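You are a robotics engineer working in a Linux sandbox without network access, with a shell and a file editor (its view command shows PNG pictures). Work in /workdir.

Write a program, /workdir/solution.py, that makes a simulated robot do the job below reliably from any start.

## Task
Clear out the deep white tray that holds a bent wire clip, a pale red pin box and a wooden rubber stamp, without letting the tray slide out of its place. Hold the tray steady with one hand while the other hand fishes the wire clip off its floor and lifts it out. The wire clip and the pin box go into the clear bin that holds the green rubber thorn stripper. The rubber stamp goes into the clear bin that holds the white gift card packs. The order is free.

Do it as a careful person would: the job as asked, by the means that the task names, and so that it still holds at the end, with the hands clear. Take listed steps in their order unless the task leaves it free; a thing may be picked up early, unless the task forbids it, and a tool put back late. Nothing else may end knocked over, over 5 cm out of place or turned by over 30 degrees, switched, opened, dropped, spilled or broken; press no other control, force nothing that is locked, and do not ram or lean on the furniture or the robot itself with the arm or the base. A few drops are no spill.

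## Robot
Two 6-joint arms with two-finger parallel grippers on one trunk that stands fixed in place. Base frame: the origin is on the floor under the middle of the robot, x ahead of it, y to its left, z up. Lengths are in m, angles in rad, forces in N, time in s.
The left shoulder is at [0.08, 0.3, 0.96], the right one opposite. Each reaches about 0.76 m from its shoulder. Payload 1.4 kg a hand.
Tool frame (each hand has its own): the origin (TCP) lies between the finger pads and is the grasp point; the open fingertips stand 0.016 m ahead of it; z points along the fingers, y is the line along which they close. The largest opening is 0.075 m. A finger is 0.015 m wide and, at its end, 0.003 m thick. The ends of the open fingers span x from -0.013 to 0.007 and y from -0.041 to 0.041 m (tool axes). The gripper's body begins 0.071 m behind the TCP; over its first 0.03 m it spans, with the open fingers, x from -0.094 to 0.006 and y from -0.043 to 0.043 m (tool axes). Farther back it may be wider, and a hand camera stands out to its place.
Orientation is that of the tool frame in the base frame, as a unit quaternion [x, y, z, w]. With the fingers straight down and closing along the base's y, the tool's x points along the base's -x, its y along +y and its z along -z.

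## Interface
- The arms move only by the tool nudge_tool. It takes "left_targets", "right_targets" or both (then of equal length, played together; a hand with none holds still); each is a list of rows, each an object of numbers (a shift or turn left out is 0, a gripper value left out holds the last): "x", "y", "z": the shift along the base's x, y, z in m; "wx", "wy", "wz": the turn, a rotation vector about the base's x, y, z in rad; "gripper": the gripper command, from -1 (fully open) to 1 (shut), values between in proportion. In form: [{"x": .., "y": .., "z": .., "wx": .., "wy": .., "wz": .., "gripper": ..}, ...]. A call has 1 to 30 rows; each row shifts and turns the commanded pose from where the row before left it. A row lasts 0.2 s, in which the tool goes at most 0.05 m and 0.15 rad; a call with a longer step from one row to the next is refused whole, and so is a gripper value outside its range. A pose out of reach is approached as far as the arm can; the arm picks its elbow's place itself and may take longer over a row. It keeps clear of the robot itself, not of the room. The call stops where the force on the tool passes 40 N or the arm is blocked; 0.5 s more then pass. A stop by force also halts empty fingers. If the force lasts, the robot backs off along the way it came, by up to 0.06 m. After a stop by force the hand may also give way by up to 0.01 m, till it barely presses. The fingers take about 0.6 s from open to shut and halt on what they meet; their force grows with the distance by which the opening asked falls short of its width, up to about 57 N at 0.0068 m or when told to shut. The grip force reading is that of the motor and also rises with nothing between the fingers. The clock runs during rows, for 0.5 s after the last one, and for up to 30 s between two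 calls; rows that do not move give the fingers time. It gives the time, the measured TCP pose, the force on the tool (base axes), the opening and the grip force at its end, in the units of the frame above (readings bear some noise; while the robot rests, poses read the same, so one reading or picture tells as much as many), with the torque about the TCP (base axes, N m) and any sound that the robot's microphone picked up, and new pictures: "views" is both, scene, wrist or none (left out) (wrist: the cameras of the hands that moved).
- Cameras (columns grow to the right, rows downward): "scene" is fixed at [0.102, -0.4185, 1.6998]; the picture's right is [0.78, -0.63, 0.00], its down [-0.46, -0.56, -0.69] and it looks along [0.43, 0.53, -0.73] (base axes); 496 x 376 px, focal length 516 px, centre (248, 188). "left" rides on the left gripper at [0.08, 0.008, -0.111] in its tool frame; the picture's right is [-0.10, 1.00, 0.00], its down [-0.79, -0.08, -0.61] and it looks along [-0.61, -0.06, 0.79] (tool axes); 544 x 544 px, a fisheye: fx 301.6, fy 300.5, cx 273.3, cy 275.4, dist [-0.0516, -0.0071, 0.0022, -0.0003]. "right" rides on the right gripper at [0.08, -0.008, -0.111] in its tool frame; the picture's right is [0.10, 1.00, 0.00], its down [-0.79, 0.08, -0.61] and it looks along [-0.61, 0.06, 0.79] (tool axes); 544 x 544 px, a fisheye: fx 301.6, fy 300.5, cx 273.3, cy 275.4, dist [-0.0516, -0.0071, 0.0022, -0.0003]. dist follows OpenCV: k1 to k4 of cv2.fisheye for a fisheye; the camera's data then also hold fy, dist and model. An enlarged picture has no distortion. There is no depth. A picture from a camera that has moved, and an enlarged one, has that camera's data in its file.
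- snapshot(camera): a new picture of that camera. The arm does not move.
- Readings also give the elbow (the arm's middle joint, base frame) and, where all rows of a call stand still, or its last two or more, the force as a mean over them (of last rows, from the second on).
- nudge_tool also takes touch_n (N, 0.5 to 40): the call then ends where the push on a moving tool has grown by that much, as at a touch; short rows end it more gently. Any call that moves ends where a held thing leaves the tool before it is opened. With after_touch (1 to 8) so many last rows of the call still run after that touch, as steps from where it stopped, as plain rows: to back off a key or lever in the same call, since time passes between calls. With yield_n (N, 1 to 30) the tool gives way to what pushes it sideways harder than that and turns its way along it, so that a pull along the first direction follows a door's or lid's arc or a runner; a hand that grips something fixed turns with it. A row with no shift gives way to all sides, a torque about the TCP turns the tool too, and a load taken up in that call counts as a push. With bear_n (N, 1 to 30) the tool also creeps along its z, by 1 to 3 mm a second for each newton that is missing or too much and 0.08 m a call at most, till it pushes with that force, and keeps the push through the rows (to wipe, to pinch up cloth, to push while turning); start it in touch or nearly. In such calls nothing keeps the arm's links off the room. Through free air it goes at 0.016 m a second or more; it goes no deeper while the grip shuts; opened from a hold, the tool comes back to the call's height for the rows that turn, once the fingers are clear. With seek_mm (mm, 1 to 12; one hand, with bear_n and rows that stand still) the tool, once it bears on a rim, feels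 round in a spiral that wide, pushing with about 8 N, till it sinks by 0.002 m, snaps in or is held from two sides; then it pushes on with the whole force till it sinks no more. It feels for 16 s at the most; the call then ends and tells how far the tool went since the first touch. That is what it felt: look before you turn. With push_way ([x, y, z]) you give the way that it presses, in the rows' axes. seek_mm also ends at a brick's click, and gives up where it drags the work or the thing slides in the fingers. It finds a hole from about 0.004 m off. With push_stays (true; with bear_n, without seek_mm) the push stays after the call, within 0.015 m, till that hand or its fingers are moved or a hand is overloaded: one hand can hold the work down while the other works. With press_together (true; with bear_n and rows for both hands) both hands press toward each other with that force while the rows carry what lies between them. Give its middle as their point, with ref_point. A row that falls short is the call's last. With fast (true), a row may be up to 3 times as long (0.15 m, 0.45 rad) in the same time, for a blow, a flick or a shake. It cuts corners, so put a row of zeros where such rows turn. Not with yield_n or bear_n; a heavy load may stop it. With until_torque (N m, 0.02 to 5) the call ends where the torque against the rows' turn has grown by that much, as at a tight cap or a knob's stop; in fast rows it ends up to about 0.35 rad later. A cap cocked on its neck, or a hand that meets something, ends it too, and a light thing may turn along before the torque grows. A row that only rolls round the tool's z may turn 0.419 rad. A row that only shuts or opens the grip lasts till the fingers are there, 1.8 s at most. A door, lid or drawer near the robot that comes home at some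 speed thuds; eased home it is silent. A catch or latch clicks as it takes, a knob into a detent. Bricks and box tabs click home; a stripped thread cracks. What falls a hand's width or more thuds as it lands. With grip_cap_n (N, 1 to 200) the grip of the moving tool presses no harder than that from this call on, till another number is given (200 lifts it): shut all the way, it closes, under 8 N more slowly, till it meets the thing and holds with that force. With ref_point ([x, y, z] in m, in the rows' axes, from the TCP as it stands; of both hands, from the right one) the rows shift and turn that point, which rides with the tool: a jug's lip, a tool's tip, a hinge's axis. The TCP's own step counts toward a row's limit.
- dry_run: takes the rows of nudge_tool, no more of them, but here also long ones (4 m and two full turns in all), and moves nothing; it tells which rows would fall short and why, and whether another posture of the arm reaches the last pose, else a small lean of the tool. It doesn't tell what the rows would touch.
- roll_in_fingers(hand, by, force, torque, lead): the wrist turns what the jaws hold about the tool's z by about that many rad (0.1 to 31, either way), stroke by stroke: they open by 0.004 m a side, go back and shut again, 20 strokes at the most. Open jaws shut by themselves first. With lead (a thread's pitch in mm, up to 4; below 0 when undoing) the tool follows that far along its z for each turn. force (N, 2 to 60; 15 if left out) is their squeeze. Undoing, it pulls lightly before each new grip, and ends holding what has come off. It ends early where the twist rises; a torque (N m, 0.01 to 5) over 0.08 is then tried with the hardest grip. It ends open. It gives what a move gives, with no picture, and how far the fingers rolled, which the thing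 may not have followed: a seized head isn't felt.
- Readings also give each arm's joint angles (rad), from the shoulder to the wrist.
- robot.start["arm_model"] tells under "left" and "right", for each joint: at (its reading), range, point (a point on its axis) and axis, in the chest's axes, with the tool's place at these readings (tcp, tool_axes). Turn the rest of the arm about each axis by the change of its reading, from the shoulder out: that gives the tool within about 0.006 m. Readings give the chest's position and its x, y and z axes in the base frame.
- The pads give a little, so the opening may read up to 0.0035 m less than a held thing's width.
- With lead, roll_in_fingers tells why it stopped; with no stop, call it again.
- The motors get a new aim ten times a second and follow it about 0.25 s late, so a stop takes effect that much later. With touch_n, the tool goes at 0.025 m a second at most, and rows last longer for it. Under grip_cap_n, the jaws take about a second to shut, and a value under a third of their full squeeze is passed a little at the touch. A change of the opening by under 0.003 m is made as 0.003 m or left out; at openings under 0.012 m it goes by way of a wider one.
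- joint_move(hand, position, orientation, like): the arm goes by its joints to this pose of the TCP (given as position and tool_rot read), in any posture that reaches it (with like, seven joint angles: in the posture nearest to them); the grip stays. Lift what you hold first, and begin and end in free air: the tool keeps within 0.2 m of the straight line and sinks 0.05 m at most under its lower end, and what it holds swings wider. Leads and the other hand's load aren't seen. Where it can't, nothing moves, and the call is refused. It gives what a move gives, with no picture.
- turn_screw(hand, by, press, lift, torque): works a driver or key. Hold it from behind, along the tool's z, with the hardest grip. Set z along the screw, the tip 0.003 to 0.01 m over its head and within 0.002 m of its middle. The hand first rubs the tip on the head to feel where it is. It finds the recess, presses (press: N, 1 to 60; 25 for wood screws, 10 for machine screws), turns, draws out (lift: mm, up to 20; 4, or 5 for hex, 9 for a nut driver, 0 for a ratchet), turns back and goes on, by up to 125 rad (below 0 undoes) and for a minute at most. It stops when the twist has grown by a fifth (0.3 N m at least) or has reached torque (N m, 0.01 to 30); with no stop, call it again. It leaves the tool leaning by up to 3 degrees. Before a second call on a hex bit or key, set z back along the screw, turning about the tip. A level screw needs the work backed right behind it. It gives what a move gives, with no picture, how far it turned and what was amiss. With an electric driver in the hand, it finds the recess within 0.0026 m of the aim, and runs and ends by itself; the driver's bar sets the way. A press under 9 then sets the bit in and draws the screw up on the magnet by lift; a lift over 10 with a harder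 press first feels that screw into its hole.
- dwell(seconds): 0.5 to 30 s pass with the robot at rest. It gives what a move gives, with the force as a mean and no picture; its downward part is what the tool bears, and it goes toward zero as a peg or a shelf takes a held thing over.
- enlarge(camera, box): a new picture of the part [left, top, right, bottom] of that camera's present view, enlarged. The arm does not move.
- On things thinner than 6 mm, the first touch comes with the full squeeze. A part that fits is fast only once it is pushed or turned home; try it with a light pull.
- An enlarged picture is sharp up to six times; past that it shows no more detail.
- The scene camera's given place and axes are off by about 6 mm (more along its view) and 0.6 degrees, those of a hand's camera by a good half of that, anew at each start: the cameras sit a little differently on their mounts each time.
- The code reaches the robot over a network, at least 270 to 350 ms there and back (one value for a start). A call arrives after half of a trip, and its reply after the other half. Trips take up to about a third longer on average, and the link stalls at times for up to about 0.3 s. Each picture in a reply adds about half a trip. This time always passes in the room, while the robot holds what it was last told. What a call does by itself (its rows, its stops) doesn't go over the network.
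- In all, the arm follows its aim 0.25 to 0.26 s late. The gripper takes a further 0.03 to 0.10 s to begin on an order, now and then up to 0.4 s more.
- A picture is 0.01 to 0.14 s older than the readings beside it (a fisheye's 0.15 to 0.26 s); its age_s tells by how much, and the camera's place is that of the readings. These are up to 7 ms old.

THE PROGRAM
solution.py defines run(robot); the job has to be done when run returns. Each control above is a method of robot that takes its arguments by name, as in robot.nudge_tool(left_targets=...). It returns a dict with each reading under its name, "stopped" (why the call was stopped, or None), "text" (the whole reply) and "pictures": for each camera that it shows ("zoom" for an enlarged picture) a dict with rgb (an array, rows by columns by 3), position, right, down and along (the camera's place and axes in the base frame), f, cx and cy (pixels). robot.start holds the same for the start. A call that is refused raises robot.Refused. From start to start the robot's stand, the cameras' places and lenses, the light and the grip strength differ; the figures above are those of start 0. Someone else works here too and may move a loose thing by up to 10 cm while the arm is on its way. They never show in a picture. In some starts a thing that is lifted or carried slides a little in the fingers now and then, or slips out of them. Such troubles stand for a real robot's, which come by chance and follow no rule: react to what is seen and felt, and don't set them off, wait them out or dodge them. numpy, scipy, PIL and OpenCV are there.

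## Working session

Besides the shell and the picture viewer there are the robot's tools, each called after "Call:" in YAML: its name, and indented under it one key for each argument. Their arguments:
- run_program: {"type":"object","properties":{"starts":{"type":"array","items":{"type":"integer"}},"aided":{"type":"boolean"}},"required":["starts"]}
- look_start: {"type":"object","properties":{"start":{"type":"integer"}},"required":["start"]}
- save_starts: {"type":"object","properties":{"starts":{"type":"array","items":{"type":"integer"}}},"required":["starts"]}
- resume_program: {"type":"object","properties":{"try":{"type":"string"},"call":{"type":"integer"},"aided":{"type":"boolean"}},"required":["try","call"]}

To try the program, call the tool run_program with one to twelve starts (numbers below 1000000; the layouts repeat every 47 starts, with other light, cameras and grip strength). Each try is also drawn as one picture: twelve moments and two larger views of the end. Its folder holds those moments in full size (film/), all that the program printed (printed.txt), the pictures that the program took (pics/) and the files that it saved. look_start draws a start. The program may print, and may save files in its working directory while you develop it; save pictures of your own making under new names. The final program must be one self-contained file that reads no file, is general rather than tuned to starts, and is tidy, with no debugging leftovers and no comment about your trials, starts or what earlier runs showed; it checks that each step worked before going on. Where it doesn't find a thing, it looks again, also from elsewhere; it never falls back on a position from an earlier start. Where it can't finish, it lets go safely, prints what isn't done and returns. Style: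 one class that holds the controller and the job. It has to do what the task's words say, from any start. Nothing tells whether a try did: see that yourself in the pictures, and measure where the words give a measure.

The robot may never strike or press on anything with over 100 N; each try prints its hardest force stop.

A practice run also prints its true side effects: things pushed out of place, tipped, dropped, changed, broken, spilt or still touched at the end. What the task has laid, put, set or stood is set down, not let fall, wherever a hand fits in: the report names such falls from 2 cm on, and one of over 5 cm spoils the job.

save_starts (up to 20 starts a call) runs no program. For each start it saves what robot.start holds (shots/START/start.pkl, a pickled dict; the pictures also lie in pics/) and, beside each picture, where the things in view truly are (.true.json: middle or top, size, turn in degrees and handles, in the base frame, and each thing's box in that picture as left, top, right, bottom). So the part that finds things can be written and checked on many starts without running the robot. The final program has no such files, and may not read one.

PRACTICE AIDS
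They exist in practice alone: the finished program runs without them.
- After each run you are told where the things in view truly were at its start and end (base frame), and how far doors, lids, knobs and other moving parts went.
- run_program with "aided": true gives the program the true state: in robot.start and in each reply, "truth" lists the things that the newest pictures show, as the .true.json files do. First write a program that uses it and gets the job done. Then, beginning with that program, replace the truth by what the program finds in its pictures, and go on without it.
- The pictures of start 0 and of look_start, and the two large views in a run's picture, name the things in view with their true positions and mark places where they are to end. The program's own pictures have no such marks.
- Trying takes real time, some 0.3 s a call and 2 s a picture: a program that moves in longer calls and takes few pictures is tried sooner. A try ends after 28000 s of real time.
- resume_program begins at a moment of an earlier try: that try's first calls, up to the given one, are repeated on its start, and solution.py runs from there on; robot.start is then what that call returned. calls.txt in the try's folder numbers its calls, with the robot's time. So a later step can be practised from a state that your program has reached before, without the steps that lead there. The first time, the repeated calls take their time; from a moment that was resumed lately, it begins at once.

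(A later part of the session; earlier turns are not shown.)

View /workdir/view/grid0.png

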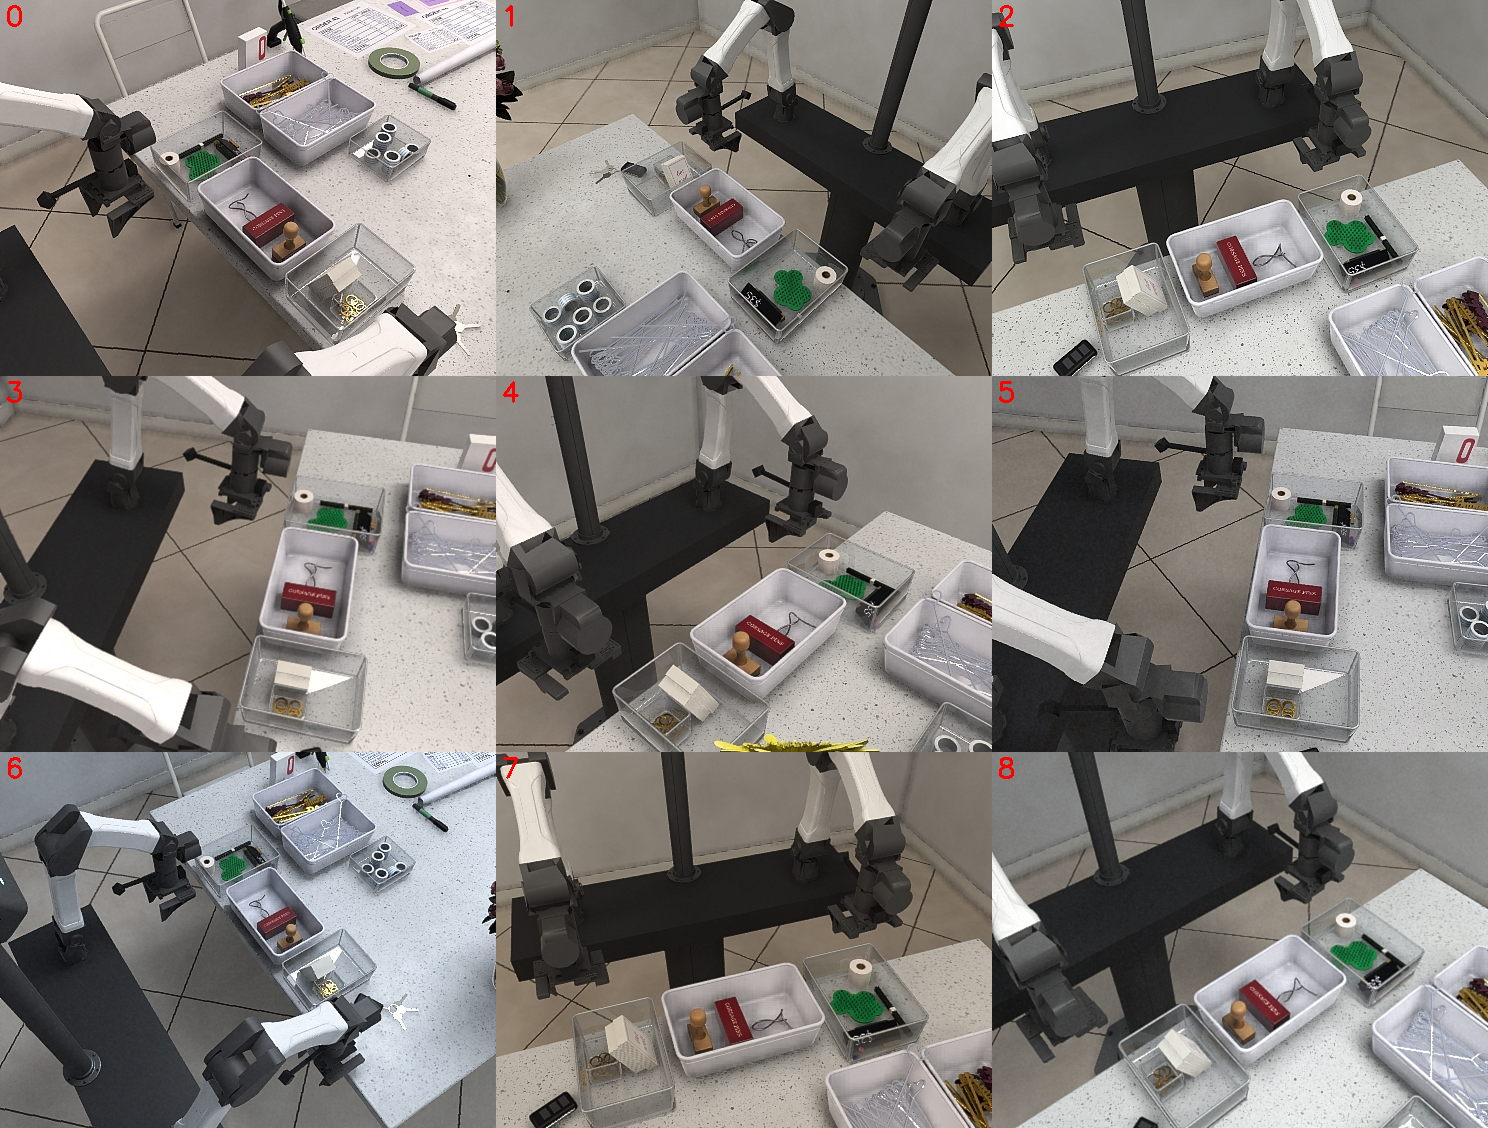

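```bash
cd /workdir; cat > dev/summ.py <<'E'
import json,pickle,glob,sys
import numpy as np
names=set()
for s in range(36):
    d=pickle.load(open(f'shots/{s}/start.pkl','rb'))
    th={}
    for c in ['scene','left','right']:
        for t in json.load(open(f'shots/{s}/pics/000_{c}.true.json'))['things']:
            if 'size' not in t: print('  nosize',t); continue
            th.setdefault(t['name'],t)
    p=d['pictures']['scene']
    o=np.array(th['ribbon tray']['centre'])
    def f(n):
        if n not in th: return '-'
        t=th[n]; return f"{np.round(np.array(t['centre'])-o,3).tolist()}@{t['yaw']}"
    print(s,o,th['ribbon tray']['yaw'],f('bent wire clip'),f('pin box'),f('rubber stamp'),f('card bin'),f('tool bin'),np.round(d['left_position'],2),np.round(d['right_position'],2))
    names|=set(th)
print(names)
E
python3 dev/summ.py
```

```text
0 [0.54  0.07  0.936] 90.0 [0.007, 0.055, -0.023]@90.0 [0.0, -0.015, -0.012]@0.0 [0.0, -0.075, 0.007]@0.0 [0.02, -0.205, -0.002]@90.0 [0.02, 0.215, -0.002]@90.0 [0.31 0.3  0.89] [ 0.4  -0.3   0.88]
1 [ 0.54  -0.03   0.936] 90.0 [0.007, 0.055, -0.023]@90.0 [0.0, -0.015, -0.012]@0.0 [0.0, -0.075, 0.007]@0.0 [0.02, -0.205, -0.002]@90.0 [0.02, 0.215, -0.002]@90.0 [0.31 0.3  0.88] [ 0.31 -0.3   0.88]
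2 [0.54  0.02  0.936] 90.0 [0.007, 0.055, -0.023]@90.0 [0.0, -0.015, -0.012]@0.0 [0.0, -0.075, 0.007]@0.0 [0.02, -0.205, -0.002]@90.0 [0.02, 0.215, -0.002]@90.0 [0.31 0.3  0.89] [ 0.31 -0.3   0.88]
3 [0.54  0.07  0.936] 90.0 [0.007, 0.055, -0.023]@90.0 [0.0, -0.015, -0.012]@0.0 [0.0, -0.075, 0.007]@0.0 [0.02, -0.205, -0.002]@90.0 [0.02, 0.215, -0.002]@90.0 [0.31 0.3  0.88] [ 0.4  -0.3   0.88]
4 [ 0.54  -0.03   0.936] 90.0 [0.007, 0.055, -0.023]@90.0 [0.0, -0.015, -0.012]@0.0 [0.0, -0.075, 0.007]@0.0 [0.02, -0.205, -0.002]@90.0 [0.02, 0.215, -0.002]@90.0 [0.31 0.3  0.89] [ 0.31 -0.3   0.88]
5 [0.54  0.02  0.936] 90.0 [0.007, 0.055, -0.023]@90.0 [0.0, -0.015, -0.012]@0.0 [0.0, -0.075, 0.007]@0.0 [0.02, -0.205, -0.002]@90.0 [0.02, 0.215, -0.002]@90.0 [0.31 0.3  0.89] [ 0.31 -0.3   0.88]
6 [0.54  0.07  0.936] 90.0 [0.007, 0.055, -0.023]@90.0 [0.0, -0.015, -0.012]@0.0 [0.0, -0.075, 0.007]@0.0 [0.02, -0.205, -0.002]@90.0 [0.02, 0.215, -0.002]@90.0 [0.31 0.3  0.89] [ 0.4  -0.3   0.89]
7 [ 0.54  -0.03   0.936] 90.0 [0.007, 0.055, -0.023]@90.0 [0.0, -0.015, -0.012]@0.0 [0.0, -0.075, 0.007]@0.0 [0.02, -0.205, -0.002]@90.0 [0.02, 0.215, -0.002]@90.0 [0.31 0.3  0.89] [ 0.3  -0.3   0.88]
8 [0.54  0.02  0.936] 90.0 [0.007, 0.055, -0.023]@90.0 [0.0, -0.015, -0.012]@0.0 [0.0, -0.075, 0.007]@0.0 [0.02, -0.205, -0.002]@90.0 [0.02, 0.215, -0.002]@90.0 [0.31 0.3  0.88] [ 0.31 -0.3   0.88]
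9 [0.54  0.07  0.936] 90.0 [0.007, 0.055, -0.023]@90.0 [0.0, -0.015, -0.012]@0.0 [0.0, -0.075, 0.007]@0.0 [0.02, -0.205, -0.002]@90.0 [0.02, 0.215, -0.002]@90.0 [0.31 0.3  0.88] [ 0.39 -0.3   0.88]
10 [ 0.54  -0.03   0.936] 90.0 [0.007, 0.055, -0.023]@90.0 [0.0, -0.015, -0.012]@0.0 [0.0, -0.075, 0.007]@0.0 [0.02, -0.205, -0.002]@90.0 [0.02, 0.215, -0.002]@90.0 [0.31 0.3  0.89] [ 0.3  -0.3   0.89]
11 [0.54  0.02  0.936] 90.0 [0.007, 0.055, -0.023]@90.0 [0.0, -0.015, -0.012]@0.0 [0.0, -0.075, 0.007]@0.0 [0.02, -0.205, -0.002]@90.0 [0.02, 0.215, -0.002]@90.0 [0.31 0.3  0.88] [ 0.31 -0.3   0.88]
12 [0.54  0.07  0.936] 90.0 [0.007, 0.055, -0.023]@90.0 [0.0, -0.015, -0.012]@0.0 [0.0, -0.075, 0.007]@0.0 [0.02, -0.205, -0.002]@90.0 [0.02, 0.215, -0.002]@90.0 [0.3  0.3  0.89] [ 0.4  -0.3   0.88]
13 [ 0.54  -0.03   0.936] 90.0 [0.007, 0.055, -0.023]@90.0 [0.0, -0.015, -0.012]@0.0 [0.0, -0.075, 0.007]@0.0 [0.02, -0.205, -0.002]@90.0 [0.02, 0.215, -0.002]@90.0 [0.31 0.3  0.88] [ 0.31 -0.3   0.88]
14 [0.54  0.02  0.936] 90.0 [0.007, 0.055, -0.023]@90.0 [0.0, -0.015, -0.012]@0.0 [0.0, -0.075, 0.007]@0.0 [0.02, -0.205, -0.002]@90.0 [0.02, 0.215, -0.002]@90.0 [0.3  0.3  0.89] [ 0.31 -0.3   0.88]
15 [0.54  0.07  0.936] 90.0 [0.007, 0.055, -0.023]@90.0 [0.0, -0.015, -0.012]@0.0 [0.0, -0.075, 0.007]@0.0 [0.02, -0.205, -0.002]@90.0 [0.02, 0.215, -0.002]@90.0 [0.31 0.3  0.88] [ 0.4  -0.3   0.88]
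16 [ 0.54  -0.03   0.936] 90.0 [0.007, 0.055, -0.023]@90.0 [0.0, -0.015, -0.012]@0.0 [0.0, -0.075, 0.007]@0.0 [0.02, -0.205, -0.002]@90.0 [0.02, 0.215, -0.002]@90.0 [0.31 0.3  0.88] [ 0.31 -0.3   0.88]
17 [0.54  0.02  0.936] 90.0 [0.007, 0.055, -0.023]@90.0 [0.0, -0.015, -0.012]@0.0 [0.0, -0.075, 0.007]@0.0 [0.02, -0.205, -0.002]@90.0 [0.02, 0.215, -0.002]@90.0 [0.31 0.3  0.88] [ 0.31 -0.3   0.88]
18 [0.54  0.07  0.936] 90.0 [0.007, 0.055, -0.023]@90.0 [0.0, -0.015, -0.012]@0.0 [0.0, -0.075, 0.007]@0.0 [0.02, -0.205, -0.002]@90.0 [0.02, 0.215, -0.002]@90.0 [0.31 0.3  0.89] [ 0.4  -0.3   0.88]
19 [ 0.54  -0.03   0.936] 90.0 [0.007, 0.055, -0.023]@90.0 [0.0, -0.015, -0.012]@0.0 [0.0, -0.075, 0.007]@0.0 [0.02, -0.205, -0.002]@90.0 [0.02, 0.215, -0.002]@90.0 [0.31 0.3  0.89] [ 0.31 -0.3   0.88]
20 [0.54  0.02  0.936] 90.0 [0.007, 0.055, -0.023]@90.0 [0.0, -0.015, -0.012]@0.0 [0.0, -0.075, 0.007]@0.0 [0.02, -0.205, -0.002]@90.0 [0.02, 0.215, -0.002]@90.0 [0.31 0.3  0.89] [ 0.3  -0.3   0.88]
21 [0.54  0.07  0.936] 90.0 [0.007, 0.055, -0.023]@90.0 [0.0, -0.015, -0.012]@0.0 [0.0, -0.075, 0.007]@0.0 [0.02, -0.205, -0.002]@90.0 [0.02, 0.215, -0.002]@90.0 [0.31 0.3  0.88] [ 0.4  -0.3   0.88]
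22 [ 0.54  -0.03   0.936] 90.0 [0.007, 0.055, -0.023]@90.0 [0.0, -0.015, -0.012]@0.0 [0.0, -0.075, 0.007]@0.0 [0.02, -0.205, -0.002]@90.0 [0.02, 0.215, -0.002]@90.0 [0.31 0.3  0.88] [ 0.3  -0.3   0.88]
23 [0.54  0.02  0.936] 90.0 [0.007, 0.055, -0.023]@90.0 [0.0, -0.015, -0.012]@0.0 [0.0, -0.075, 0.007]@0.0 [0.02, -0.205, -0.002]@90.0 [0.02, 0.215, -0.002]@90.0 [0.31 0.3  0.88] [ 0.31 -0.3   0.88]
24 [0.54  0.07  0.936] 90.0 [0.007, 0.055, -0.023]@90.0 [0.0, -0.015, -0.012]@0.0 [0.0, -0.075, 0.007]@0.0 [0.02, -0.205, -0.002]@90.0 [0.02, 0.215, -0.002]@90.0 [0.31 0.3  0.89] [ 0.39 -0.3   0.88]
25 [ 0.54  -0.03   0.936] 90.0 [0.007, 0.055, -0.023]@90.0 [0.0, -0.015, -0.012]@0.0 [0.0, -0.075, 0.007]@0.0 [0.02, -0.205, -0.002]@90.0 [0.02, 0.215, -0.002]@90.0 [0.31 0.3  0.89] [ 0.31 -0.3   0.89]
26 [0.54  0.02  0.936] 90.0 [0.007, 0.055, -0.023]@90.0 [0.0, -0.015, -0.012]@0.0 [0.0, -0.075, 0.007]@0.0 [0.02, -0.205, -0.002]@90.0 [0.02, 0.215, -0.002]@90.0 [0.31 0.3  0.88] [ 0.3  -0.3   0.88]
27 [0.54  0.07  0.936] 90.0 [0.007, 0.055, -0.023]@90.0 [0.0, -0.015, -0.012]@0.0 [0.0, -0.075, 0.007]@0.0 [0.02, -0.205, -0.002]@90.0 [0.02, 0.215, -0.002]@90.0 [0.31 0.3  0.89] [ 0.4  -0.3   0.88]
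28 [ 0.54  -0.03   0.936] 90.0 [0.007, 0.055, -0.023]@90.0 [0.0, -0.015, -0.012]@0.0 [0.0, -0.075, 0.007]@0.0 [0.02, -0.205, -0.002]@90.0 [0.02, 0.215, -0.002]@90.0 [0.3  0.3  0.89] [ 0.31 -0.3   0.88]
  nosize {'name': 'door key', 'centre': [0.64, -0.366, 0.901], 'moves': 'turns', 'axis': [0.0, 0.0, 1.0], 'pivot': [0.645, -0.342, 0.9], 'now': 0.0, 'shut_open': [-150.0, 150.0], 'box': [105, 173, 115, 184]}
  nosize {'name': 'door key', 'centre': [0.64, -0.366, 0.901], 'moves': 'turns', 'axis': [0.0, 0.0, 1.0], 'pivot': [0.645, -0.342, 0.9], 'now': 0.0, 'shut_open': [-150.0, 150.0]}
  nosize {'name': 'door key', 'centre': [0.64, -0.366, 0.901], 'moves': 'turns', 'axis': [0.0, 0.0, 1.0], 'pivot': [0.645, -0.342, 0.9], 'now': 0.0, 'shut_open': [-150.0, 150.0]}
29 [0.54  0.02  0.936] 90.0 [0.007, 0.055, -0.023]@90.0 [0.0, -0.015, -0.012]@0.0 [0.0, -0.075, 0.007]@0.0 [0.02, -0.205, -0.002]@90.0 [0.02, 0.215, -0.002]@90.0 [0.31 0.3  0.88] [ 0.31 -0.3   0.88]
30 [0.54  0.02  0.936] 90.0 [0.007, 0.055, -0.023]@90.0 [0.0, -0.015, -0.012]@0.0 [0.0, -0.075, 0.007]@0.0 [0.02, -0.205, -0.002]@90.0 [0.02, 0.215, -0.002]@90.0 [0.31 0.3  0.89] [ 0.31 -0.3   0.88]
31 [0.54  0.02  0.936] 90.0 [0.007, 0.055, -0.023]@90.0 [0.0, -0.015, -0.012]@0.0 [0.0, -0.075, 0.007]@0.0 [0.02, -0.205, -0.002]@90.0 [0.02, 0.215, -0.002]@90.0 [0.31 0.3  0.88] [ 0.31 -0.3   0.88]
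32 [0.54  0.02  0.936] 90.0 [0.007, 0.055, -0.023]@90.0 [0.0, -0.015, -0.012]@0.0 [0.0, -0.075, 0.007]@0.0 [0.02, -0.205, -0.002]@90.0 [0.02, 0.215, -0.002]@90.0 [0.31 0.3  0.88] [ 0.31 -0.3   0.88]
33 [0.54  0.02  0.936] 90.0 [0.007, 0.055, -0.023]@90.0 [0.0, -0.015, -0.012]@0.0 [0.0, -0.075, 0.007]@0.0 [0.02, -0.205, -0.002]@90.0 [0.02, 0.215, -0.002]@90.0 [0.31 0.3  0.88] [ 0.3  -0.3   0.88]
34 [0.54  0.02  0.936] 90.0 [0.007, 0.055, -0.023]@90.0 [0.0, -0.015, -0.012]@0.0 [0.0, -0.075, 0.007]@0.0 [0.02, -0.205, -0.002]@90.0 [0.02, 0.215, -0.002]@90.0 [0.31 0.3  0.89] [ 0.31 -0.3   0.88]
35 [0.54  0.02  0.936] 90.0 [0.007, 0.055, -0.023]@90.0 [0.0, -0.015, -0.012]@0.0 [0.0, -0.075, 0.007]@0.0 [0.02, -0.205, -0.002]@90.0 [0.02, 0.215, -0.002]@90.0 [0.31 0.3  0.89] [ 0.31 -0.3   0.88]
{'lace roll', 'stub wire bundle', 'gift card pack', 'key bunch', 'rubber stamp', 'pin box', 'ribbon tray', 'thorn stripper', 'wire paddle', 'chalkboard tag', 'tool bin', 'ring tub', 'gold ring', 'card bin', 'bent wire clip'}
```

View /workdir/view/grid2.png

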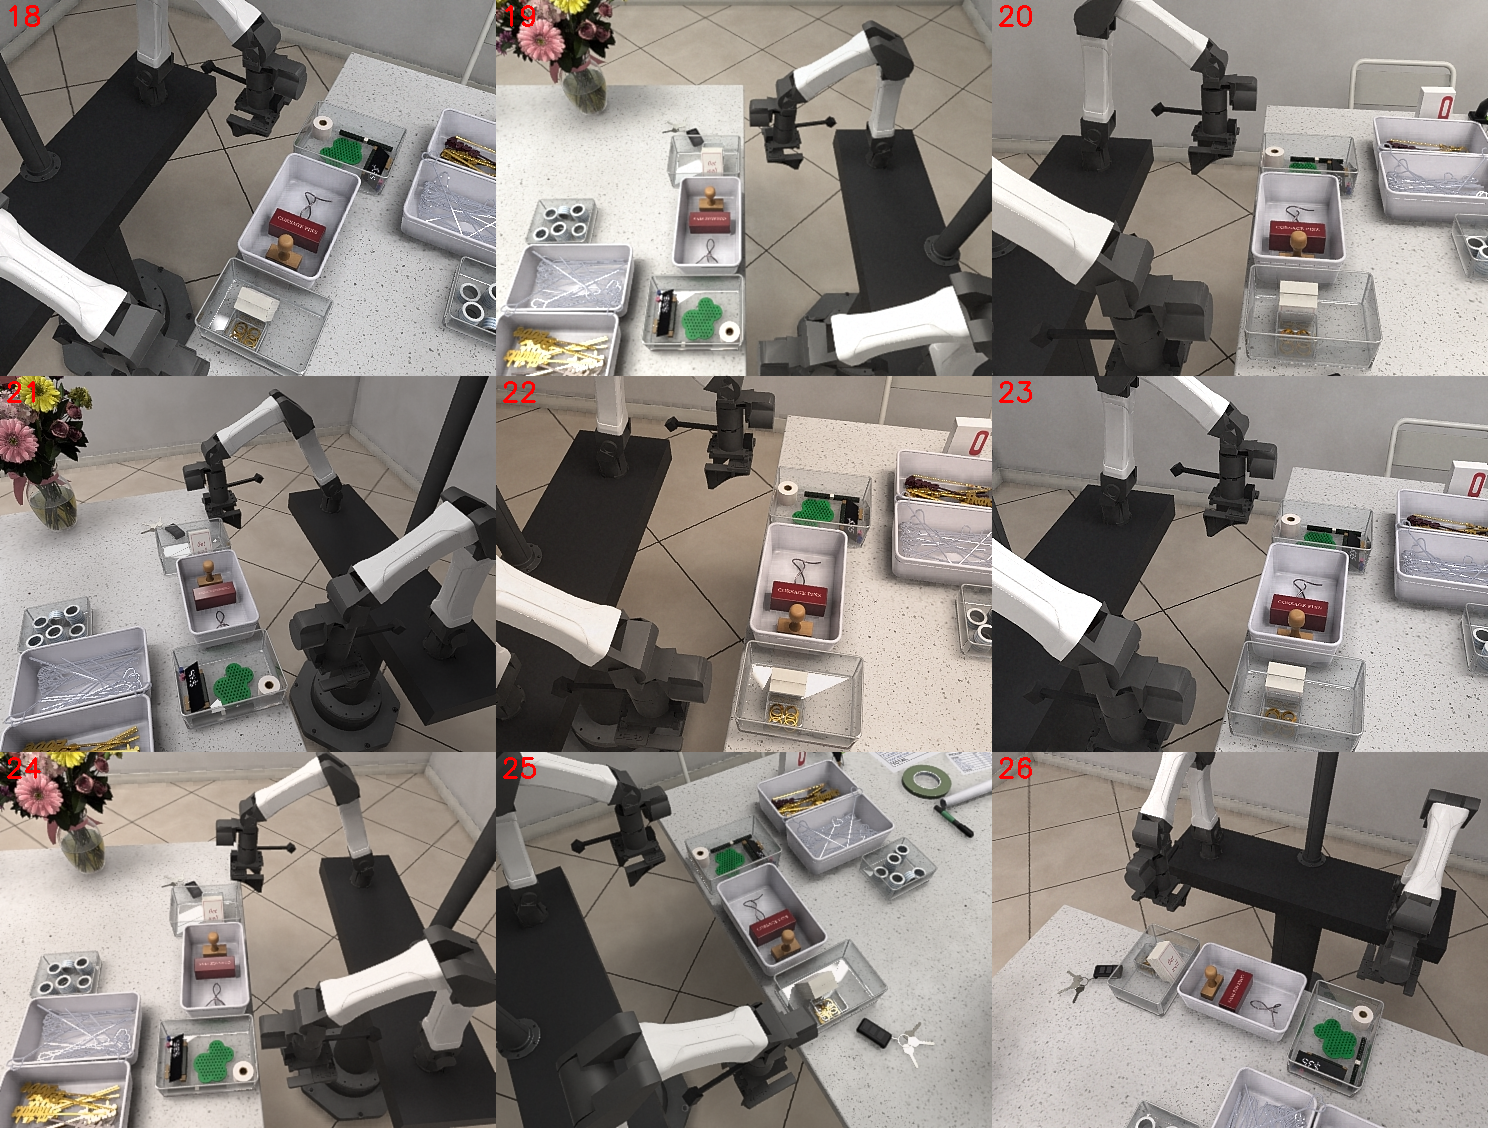

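```bash
cd /workdir; cat > solution.py <<'E'
import numpy as np, pickle
from scipy.spatial.transform import Rotation as Rot
def run(robot):
    log=[]
    def keep(tag,r):
        log.append((tag,{k:v for k,v in r.items()})); 
        print(tag, r['text'][:900].replace('\n',' | '))
        return r
    s=robot.start
    p=s['pictures']['scene']
    def proj(P):
        d=np.array(P)-p['position']
        return p['cx']+p['f']*d@p['right']/(d@p['along']), p['cy']+p['f']*d@p['down']/(d@p['along'])
    def zoom(P,h):
        u,v=proj(P)
        return keep('zoom',robot.enlarge(camera='scene',box=[int(u-h),int(v-h*0.75),int(u+h),int(v+h*0.75)]))
    T={t['name']:t for t in s['truth']} if isinstance(s['truth'],list) else {t['name']:t for t in s['truth']['things']}
    c=np.array(T['ribbon tray']['centre'])
    zoom(c,80); zoom(T['bent wire clip']['centre'],40); zoom(T['tool bin']['centre'],70); zoom(T['card bin']['centre'],70)
    zoom(np.array(s['left_position'])+[0.02,0,0.06],70)
    cmd={'left':np.array(s['left_position']),'right':np.array(s['right_position'])}
    def go(h,P,w=(0,0,0),views='wrist'):
        d=np.array(P)-cmd[h]; w=np.array(w,float)
        n=int(max(1,np.ceil(np.linalg.norm(d)/0.045),np.ceil(np.linalg.norm(w)/0.14)))
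        rows=[dict(x=d[0]/n,y=d[1]/n,z=d[2]/n,wx=w[0]/n,wy=w[1]/n,wz=w[2]/n)]*n+[{}]*2
        rows=[r if r else {'x':0} for r in rows]
        cmd[h]=np.array(P,float)
        return keep(h,robot.nudge_tool(**{h+'_targets':rows},views=views))
    go('left',[0.306,0.3,1.1],views='none')
    go('left',[0.58,c[1],1.1],views='both')
    go('left',[0.58,c[1]+0.055,1.03])
    keep('z',robot.enlarge(camera='left',box=[172,60,372,260]))
    go('left',[0.58,c[1]+0.215,1.06])
    go('left',[0.50,c[1]+0.0,1.06],w=(0,0.5,0),views='both')
    go('left',[0.50,c[1]+0.215,1.06])
    go('right',[0.306,-0.3,1.1],views='none')
    go('right',[0.60,c[1]-0.205,1.06],views='both')
    pickle.dump(log,open('log.pkl','wb'))
E
```

```text
(no output)
```

Call:
run_program:
  starts: [5]
  aided: true

```text
start 5: the program ran to its end; ended at 17 s after 14 calls; force stops 0; side effects: none; picture: runs/003_start5/film.png
truly, at the start (base frame, m): rubber stamp middle [0.54, -0.055, 0.943], turned 0.0 degrees; card bin middle [0.56, -0.185, 0.934], turned 90.0 degrees; ribbon tray middle [0.54, 0.02, 0.936], turned 90.0 degrees; bent wire clip middle [0.547, 0.075, 0.913], turned 90.0 degrees; tool bin middle [0.56, 0.235, 0.934], turned 90.0 degrees; pin box middle [0.54, 0.005, 0.924], turned 0.0 degrees; lace roll middle [0.488, 0.275, 0.921], turned 89.0 degrees; gold ring middle [0.528, -0.215, 0.915], turned -90.0 degrees; gold ring middle [0.529, -0.206, 0.912], turned -130.0 degrees; ring tub middle [0.54, -0.217, 0.926], turned 90.0 degrees; thorn stripper middle [0.549, 0.236, 0.906], turned 89.0 degrees; gold ring middle [0.552, -0.22, 0.915], turned -110.0 degrees; gold ring middle [0.551, -0.206, 0.912], turned -170.0 degrees; gift card pack middle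 [0.54, -0.178, 0.942], turned 90.0 degrees; gift card pack middle [0.54, -0.161, 0.947], turned 90.0 degrees; stub wire bundle middle [0.584, 0.293, 0.909], turned 90.0 degrees
truly, at the end (base frame, m): rubber stamp middle [0.54, -0.055, 0.943], turned 0.0 degrees; card bin middle [0.56, -0.185, 0.934], turned 90.0 degrees; ribbon tray middle [0.54, 0.02, 0.936], turned 90.0 degrees; bent wire clip middle [0.547, 0.075, 0.913], turned 90.0 degrees; tool bin middle [0.56, 0.235, 0.934], turned 90.0 degrees; pin box middle [0.54, 0.005, 0.924], turned 0.0 degrees; gold ring middle [0.528, -0.215, 0.915], turned -90.0 degrees; gold ring middle [0.529, -0.206, 0.912], turned -130.0 degrees; ring tub middle [0.54, -0.217, 0.926], turned 90.0 degrees; gift card pack middle [0.54, -0.178, 0.942], turned 90.0 degrees; gold ring middle [0.552, -0.22, 0.915], turned -110.0 degrees; gift card pack middle [0.54, -0.161, 0.947], turned 90.0 degrees; gold ring middle [0.551, -0.206, 0.912], turned -170.0 degrees; lace roll middle [0.488, 0.275, 0.921], turned 89.0 degrees; key bunch middle [0.603, -0.301, 0.908], turned 0.0 degrees; stub wire bundle middle [0.584, 0.293, 0.909], turned 90.0 degrees
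hand out of reach, approached as far as the arm can: row 2 (row 2: joint 4 at its end (1 is at the shoulder); short by 0.033 m and 0.0 rad) | right_position: [0.3054, -0.2974, 0.8843] | right_tool_rot: [-0.005, 1.0, 0.003, 0.0] | right_ft_force: [-0.4, 0.3, -0.2] | right_torque: [-0.03, 0.0, 0.0] | right_grip_width: 0.0749 | right_grasp_force: 0.0 | right_joint angles: [0.007, 0.138, 0.0, 2.066, 0.935, 1.566, -0.003] | right_elbow: [0.1161, -0.3, 1.2208] | left joints allow a turn about the tool's z of: [1.571, -2.618] | chest position: [0.0001, 0.0001, 0.9599] | chest axes: [[1.0, 0.0, 0.0], [0.0,
right time_s: 15.0 | left_position: [0.299, 0.4467, 0.9904] | left_tool_rot: [0.003, 0.996, 0.0, -0.092] | left_ft_force: [-1.8, -1.2, -0.9] | left_torque: [-0.05, -0.01, 0.08] | left_grip_width: 0.0749 | left_grasp_force: 0.1 | left_joint angles: [-0.438, 0.33, 0.0, 1.447, 1.532, 1.649, -0.436] | left_elbow: [0.155, 0.345, 1.2101] | right_position: [0.3051, -0.2983, 1.0333] | right_tool_rot: [-0.004, 1.0, 0.002, 0.003] | right_ft_force: [-3.5, 0.6, -2.1] | right_torque: [0.0, -0.05, -0.07] | right_grip_width: 0.0749 | right_grasp_force: 0.0 | right_joint angles: [0.005, 0.079, 0.0, 1.531, 1.527, 1.566, -0.003] | right_elbow: [0.101, -0.3, 1.2231] | right hand out of reach, approached as far as the arm can: row 4 (row 4: joint 4 at its end (1 is at the shoulder); short by 0.022 m and 0.0 rad) | right joints allow a turn about the tool's z of: [2.094, -2.094] | chest position: [0.0001, 0.0001, 0.9599] | chest axes: [[1.0, 0.0, 0.0], 
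right time_s: 16.3 | left_position: [0.299, 0.4468, 0.9904] | left_tool_rot: [0.003, 0.996, 0.0, -0.092] | left_ft_force: [-1.2, -1.3, -0.8] | left_torque: [0.02, 0.03, 0.01] | left_grip_width: 0.0749 | left_grasp_force: 0.1 | left_joint angles: [-0.438, 0.33, 0.0, 1.447, 1.532, 1.649, -0.436] | left_elbow: [0.155, 0.345, 1.2101] | right_position: [0.3575, -0.2795, 1.0248] | right_tool_rot: [-0.004, 1.0, 0.003, 0.003] | right_ft_force: [-5.8, -0.4, -3.3] | right_torque: [-0.02, -0.01, 0.01] | right_grip_width: 0.0749 | right_grasp_force: 0.1 | right_joint angles: [0.059, 0.283, 0.0, 1.321, 1.531, 1.566, 0.049] | right_elbow: [0.154, -0.2938, 1.2141] | right hand out of reach, approached as far as the arm can: row 2 (row 2: joint 4 at its end (1 is at the shoulder); short by 0.02 m and 0.0 rad) | right joints allow a turn about the tool's z of: [2.094, -2.094] | chest position: [0.0001, 0.0001, 0.9599] | chest axes: [[1.0, 0.0, 0.0],
```

```bash
cd /workdir; ls runs/003_start5 runs/003_start5/*/; cat runs/003_start5/calls.txt | cut -c1-200; cut -c1-250 runs/003_start5/printed.txt | head -8; python3 - <<'E'
import pickle
L=pickle.load(open('runs/003_start5/log.pkl','rb'))
print(L[0][1].keys()); print(L[0][1]['text'][:1500]); print({k:(v if k!='rgb' else v.shape) for k,v in L[0][1]['pictures']['zoom'].items()})
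print(L[5][1].keys()); print(L[5][1]['text']); print(L[5][1]['stopped'])
print({k:(v if k!='rgb' else v.shape) for k,v in L[8][1]['pictures']['zoom'].items()})
E
```

```text
runs/003_start5:
calls.txt
film
film.png
log.pkl
pics
printed.txt
solution.py

runs/003_start5/film/:
00_0s.png
01_0s.png
02_5s.png
03_5s.png
04_5s.png
05_12s.png
06_12s.png
07_16s.png
08_16s.png
09_16s.png
10_17s.png
11_17s.png

runs/003_start5/pics/:
000_left.json
000_left.png
000_right.json
000_right.png
000_scene.json
000_scene.png
001_zoom.json
001_zoom.png
002_zoom.json
002_zoom.png
003_zoom.json
003_zoom.png
004_zoom.json
004_zoom.png
005_zoom.json
005_zoom.png
007_left.json
007_left.png
007_scene.json
007_scene.png
008_left.json
008_left.png
009_zoom.json
009_zoom.png
010_left.json
010_left.png
011_left.json
011_left.png
011_scene.json
011_scene.png
012_left.json
012_left.png
014_right.json
014_right.png
014_scene.json
014_scene.png
1 0.2 s enlarge
2 0.7 s enlarge
3 1.3 s enlarge
4 1.8 s enlarge
5 2.2 s enlarge
6 4.1 s nudge_tool
7 5.3 s nudge_tool
8 7.3 s nudge_tool
9 7.8 s enlarge
10 10.0 s nudge_tool
11 11.6 s nudge_tool
12 13.2 s nudge_tool
13 15.0 s nudge_tool
14 16.3 s nudge_tool
zoom 3.10 times; it has an f, cx and cy of its own
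zoom 6.20 times; it has an f, cx and cy of its own
zoom 3.54 times; it has an f, cx and cy of its own
zoom 3.54 times; it has an f, cx and cy of its own
zoom 3.54 times; it has an f, cx and cy of its own
left time_s: 4.1 | left_position: [0.3047, 0.299, 1.0332] | left_tool_rot: [0.005, 1.0, 0.001, 0.001] | left_ft_force: [-2.7, -0.6, -2.5] | left_torque: [-0.01, -0.05, -0.04] | left_grip_width: 0.0749 | left_grasp_force: 0.0 | left_joint angles: [0.0
left time_s: 5.3 | left_position: [0.3341, 0.2708, 1.0325] | left_tool_rot: [0.005, 1.0, -0.001, 0.008] | left_ft_force: [0.4, -0.4, 0.1] | left_torque: [0.03, 0.01, -0.05] | left_grip_width: 0.0749 | left_grasp_force: 0.0 | left_joint angles: [0.093
left time_s: 7.3 | left_position: [0.3368, 0.3246, 0.9616] | left_tool_rot: [0.003, 1.0, 0.001, 0.003] | left_ft_force: [4.0, -0.5, 1.4] | left_mean force: [4.1, 0.08, 1.61] | left_torque: [0.01, 0.01, 0.06] | left_grip_width: 0.0749 | left_grasp_for
dict_keys(['stopped', 'text', '3.10 times; it has an f, cx and cy of its own', 'truth', 'pictures'])
3.10 times; it has an f, cx and cy of its own
{'position': array([ 0.5294, -0.5871,  1.6974]), 'right': array([0.9867, 0.1625, 0.    ]), 'down': array([ 0.1228, -0.7455, -0.6551]), 'along': array([-0.1064,  0.6464, -0.7555]), 'f': 1601.2, 'cx': 68.2, 'cy': 110.5, 'age_s': 0.042, 'rgb': (376, 496, 3)}
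dict_keys(['stopped', 'text', 'time_s', 'left_position', 'left_tool_rot', 'left_ft_force', 'left_torque', 'left_grip_width', 'left_grasp_force', 'left_joint angles', 'left_elbow', 'left hand out of reach, approached as far as the arm can', 'right_position', 'right_tool_rot', 'right_ft_force', 'right_torque', 'right_grip_width', 'right_grasp_force', 'right_joint angles', 'right_elbow', "left joints allow a turn about the tool's z of", 'chest position', 'chest axes', 'truth', 'pictures'])
time_s: 4.1
left_position: [0.3047, 0.299, 1.0332]
left_tool_rot: [0.005, 1.0, 0.001, 0.001]
left_ft_force: [-2.7, -0.6, -2.5]
left_torque: [-0.01, -0.05, -0.04]
left_grip_width: 0.0749
left_grasp_force: 0.0
left_joint angles: [0.005, 0.08, 0.0, 1.531, 1.529, 1.573, -0.005]
left_elbow: [0.101, 0.3, 1.2231]
left hand out of reach, approached as far as the arm can: row 4 (row 4: joint 4 at its end (1 is at the shoulder); short by 0.024 m and 0.0 rad)
right_position: [0.3054, -0.2975, 0.8843]
right_tool_rot: [-0.005, 1.0, 0.003, 0.0]
right_ft_force: [0.5, -0.1, -0.1]
right_torque: [0.01, 0.01, -0.02]
right_grip_width: 0.0749
right_grasp_force: 0.0
right_joint angles: [0.007, 0.138, 0.0, 2.066, 0.935, 1.566, -0.003]
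right_elbow: [0.1161, -0.3, 1.2208]
left joints allow a turn about the tool's z of: [2.094, -2.094]
chest position: [0.0001, 0.0001, 0.9599]
chest axes: [[1.0, 0.0, 0.0], [0.0, 1.0, 0.0], [0.0, 0.0, 1.0]]
None
{'position': array([0.2558, 0.3324, 1.0727]), 'right': array([0.1038, 0.9946, 0.0031]), 'down': array([ 0.7839, -0.0837,  0.6152]), 'along': array([ 0.6122, -0.0615, -0.7883]), 'f': 588.7, 'cx': 275.8, 'cy': 574.0, 'age_s': 0.206, 'rgb': (544, 544, 3)}
```

View /workdir/runs/003_start5/film.png

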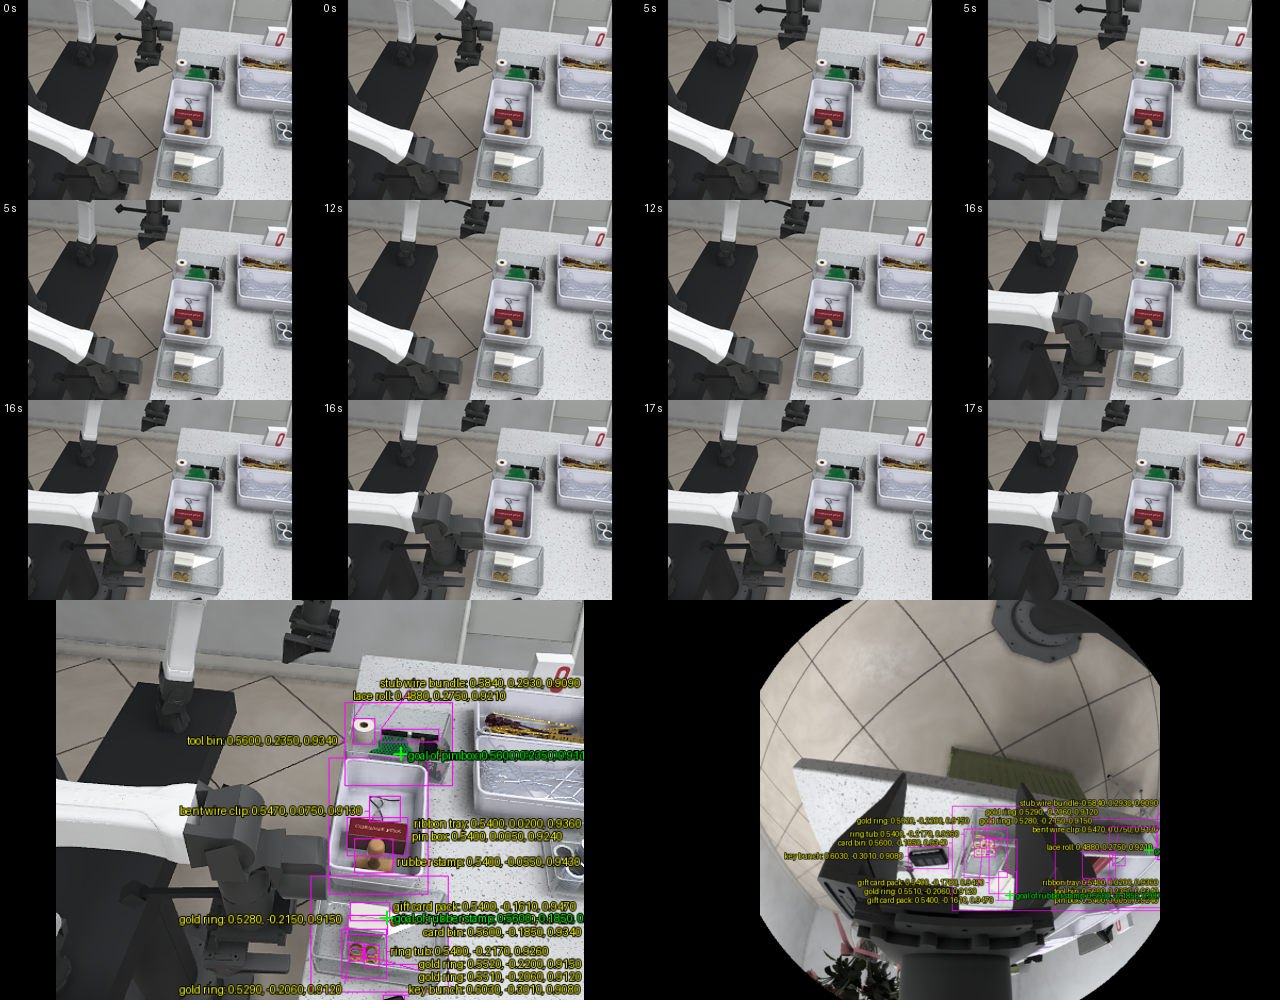

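```bash
cd /workdir; cat > dev/mont.py <<'E'
import sys,cv2,numpy as np
# usage: mont.py out cols height files...
out,cols,H=sys.argv[1],int(sys.argv[2]),int(sys.argv[3])
ims=[]
for f in sys.argv[4:]:
    im=cv2.imread(f); s=H/im.shape[0]
    im=cv2.resize(im,(int(im.shape[1]*s),H),interpolation=cv2.INTER_AREA if s<1 else cv2.INTER_CUBIC)
    cv2.putText(im,'/'.join(f.split('/')[-3::2]),(3,14),0,0.45,(0,0,255),1)
    ims.append(im)
W=max(i.shape[1] for i in ims)
ims=[np.pad(i,((0,0),(0,W-i.shape[1]),(0,0))) for i in ims]
while len(ims)%cols: ims.append(ims[0]*0)
cv2.imwrite(out,np.vstack([np.hstack(ims[i:i+cols]) for i in range(0,len(ims),cols)]))
E
P=runs/003_start5/pics; python3 dev/mont.py view/m.png 3 376 $P/00[1-5]_zoom.png $P/014_scene.png
```

```text
(no output)
```

View /workdir/view/m.png

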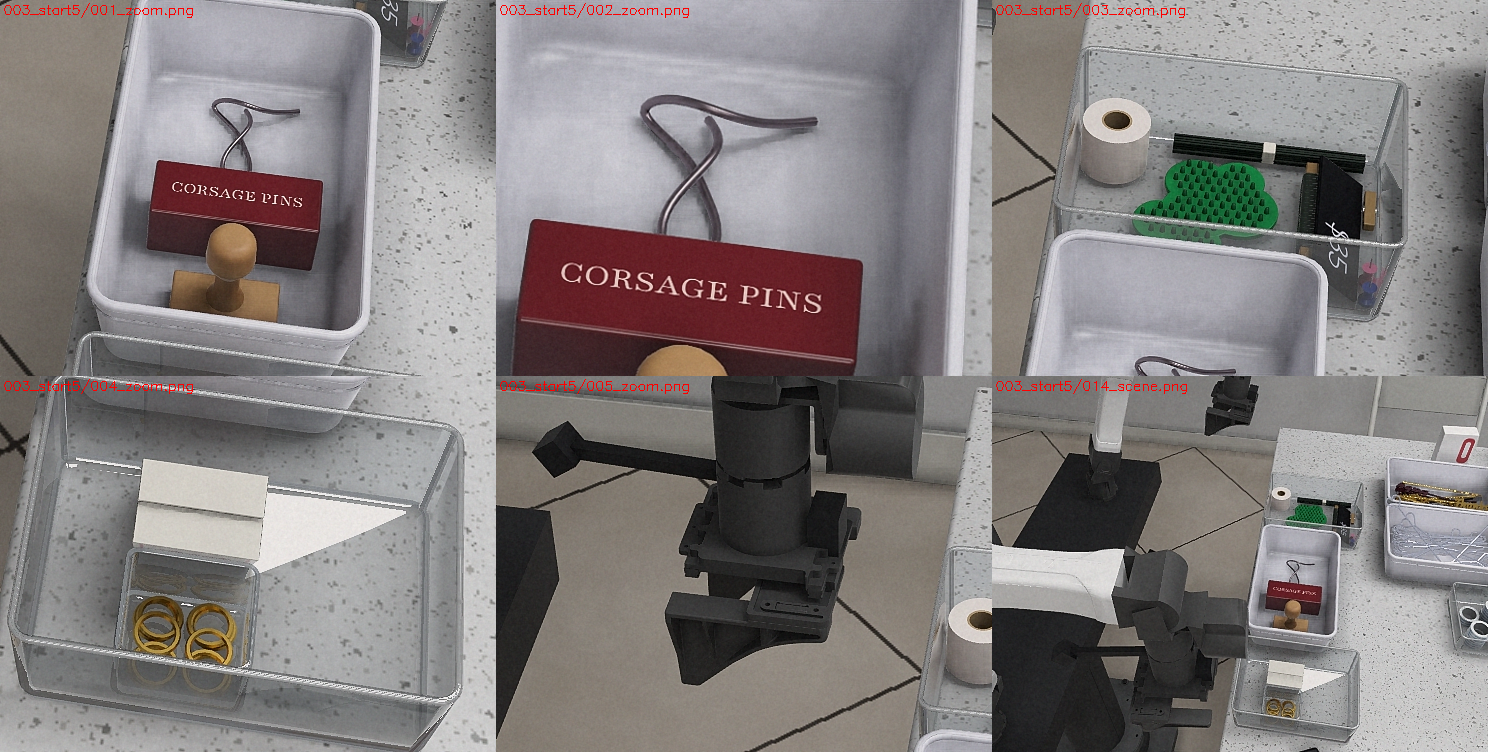

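```bash
cd /workdir; cat > dev/kin.py <<'E'
import numpy as np, pickle
from scipy.spatial.transform import Rotation as Rot
from scipy.optimize import least_squares
def rot(v): return Rot.from_rotvec(v).as_matrix()
class Arm:
    def __init__(s,m,chest):
        s.at=np.array(m['at']);s.rng=np.array(m['range']);s.pt=np.array(m['point'])+chest;s.ax=np.array(m['axis'])
        s.tcp=np.array(m['tcp'])+chest; s.R0=Rot.from_matrix(np.array(m['tool_axes']).T).as_matrix()
        s.idx=[0,1,3,4,5,6]
    def fk(s,q,full=False):
        R=np.eye(3);t=np.zeros(3);pts=[];axs=[]
        for i in s.idx:
            a=s.ax[i]/np.linalg.norm(s.ax[i])
            pts.append(R@s.pt[i]+t);axs.append(R@a)
            Q=rot(a*(q[i]-s.at[i]))
            t=t+R@(s.pt[i]-Q@s.pt[i]);R=R@Q
        if full: return R@s.tcp+t,R@s.R0,np.array(pts),np.array(axs)
        return R@s.tcp+t,R@s.R0
    def ik(s,P,R,q0=None):
        q=(s.at if q0 is None else q0).copy()
        for it in range(60):
            p,r,pts,axs=s.fk(q,True)
            e=np.r_[P-p,0.2*Rot.from_matrix(R@r.T).as_rotvec()]
            if np.linalg.norm(e)<1e-4: break
            J=np.vstack([np.cross(axs,p-pts).T,0.2*axs.T])
            dq=np.linalg.solve(J.T@J+1e-4*np.eye(6),J.T@e)
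            dq*=min(1,0.4/np.abs(dq).max())
            q[s.idx]+=dq; q=np.clip(q,s.rng[:,0],s.rng[:,1])
        return q,np.linalg.norm(e)
def tool(head,tilt):
    return rot([0,0,np.radians(head)])@rot([0,-np.radians(tilt),0])@np.diag([-1.,1,-1])
def arms(s=0):
    d=pickle.load(open(f'/workdir/shots/{s}/start.pkl','rb'))
    return {h:Arm(d['arm_model'][h],np.array(d['chest position'])) for h in('left','right')}
if __name__=='__main__':
    A=arms()
    def mint(h,P,head):
        for t in range(0,90,2):
            q,e=A[h].ik(np.array(P),tool(head,t))
            if e<1e-3 and q[3]>0.35 and q[4]<1.48: return t
        return -1
    for name,h,x,dy,heads in [('clip','left',0.547,0.055,[20,0,-20,-40,-60,-90]),('box','left',0.54,-0.015,[20,0,-20,-40,-60]),('stamp','right',0.54,-0.075,[-20,0,20,40,60,90]),('toolbin','left',0.55,0.2,[20,0,-20,-40,-60]),('cardbin','right',0.61,-0.205,[-20,0,20,40,60,90]),('holdnear','right',0.465,-0.07,[0,45,90]),('holdend','right',0.52,-0.122,[0,45,90])]:
        for y0 in(-0.03,0.07):
            print(name,y0,heads,{z:[mint(h,[x,y0+dy,z],hd) for hd in heads] for z in(0.915,0.96,1.02,1.08)})
E
python3 dev/kin.py
```

```text
clip -0.03 [20, 0, -20, -40, -60, -90] {0.915: [34, 28, 26, 26, 28, 42], 0.96: [40, 32, 30, 30, 34, 50], 1.02: [50, 40, 38, 38, 42, 62], 1.08: [60, 50, 46, 46, 50, 72]}
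clip 0.07 [20, 0, -20, -40, -60, -90] {0.915: [18, 16, 16, 16, 18, 30], 0.96: [24, 22, 22, 22, 24, 46], 1.02: [34, 30, 28, 30, 34, 70], 1.08: [46, 40, 38, 40, 46, 84]}
box -0.03 [20, 0, -20, -40, -60] {0.915: [50, 38, 34, 32, 34], 0.96: [56, 42, 38, 36, 40], 1.02: [66, 50, 44, 44, 46], 1.08: [74, 60, 52, 52, 54]}
box 0.07 [20, 0, -20, -40, -60] {0.915: [26, 22, 22, 22, 24], 0.96: [32, 28, 26, 26, 28], 1.02: [44, 36, 34, 34, 38], 1.08: [54, 46, 42, 42, 48]}
stamp -0.03 [-20, 0, 20, 40, 60, 90] {0.915: [18, 16, 16, 16, 18, 26], 0.96: [24, 22, 22, 22, 24, 42], 1.02: [34, 30, 28, 30, 34, 62], 1.08: [46, 40, 38, 40, 44, 76]}
stamp 0.07 [-20, 0, 20, 40, 60, 90] {0.915: [36, 30, 26, 26, 28, 42], 0.96: [44, 34, 32, 32, 34, 50], 1.02: [54, 42, 38, 38, 42, 60], 1.08: [64, 52, 46, 46, 50, 72]}
toolbin -0.03 [20, 0, -20, -40, -60] {0.915: [14, 14, 14, 14, 16], 0.96: [20, 20, 18, 20, 22], 1.02: [30, 28, 26, 28, 34], 1.08: [40, 36, 36, 38, 46]}
toolbin 0.07 [20, 0, -20, -40, -60] {0.915: [10, 10, 10, 10, 12], 0.96: [16, 16, 16, 18, 22], 1.02: [24, 24, 24, 28, 36], 1.08: [34, 34, 34, 38, 50]}
cardbin -0.03 [-20, 0, 20, 40, 60, 90] {0.915: [26, 24, 24, 28, 34, -1], 0.96: [32, 30, 30, 32, 42, -1], 1.02: [38, 36, 36, 40, 52, -1], 1.08: [48, 44, 46, 50, 64, -1]}
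cardbin 0.07 [-20, 0, 20, 40, 60, 90] {0.915: [34, 30, 30, 30, 36, -1], 0.96: [38, 34, 34, 36, 42, -1], 1.02: [46, 42, 40, 42, 50, -1], 1.08: [56, 50, 48, 52, 60, -1]}
holdnear -0.03 [0, 45, 90] {0.915: [2, 4, 0], 0.96: [10, 10, 12], 1.02: [18, 18, 32], 1.08: [30, 28, 54]}
holdnear 0.07 [0, 45, 90] {0.915: [14, 14, 16], 0.96: [20, 18, 24], 1.02: [30, 26, 36], 1.08: [40, 36, 50]}
holdend -0.03 [0, 45, 90] {0.915: [8, 8, 10], 0.96: [14, 14, 30], 1.02: [22, 24, -1], 1.08: [32, 34, -1]}
holdend 0.07 [0, 45, 90] {0.915: [18, 18, 24], 0.96: [24, 22, 36], 1.02: [32, 30, 50], 1.08: [42, 40, 66]}
```

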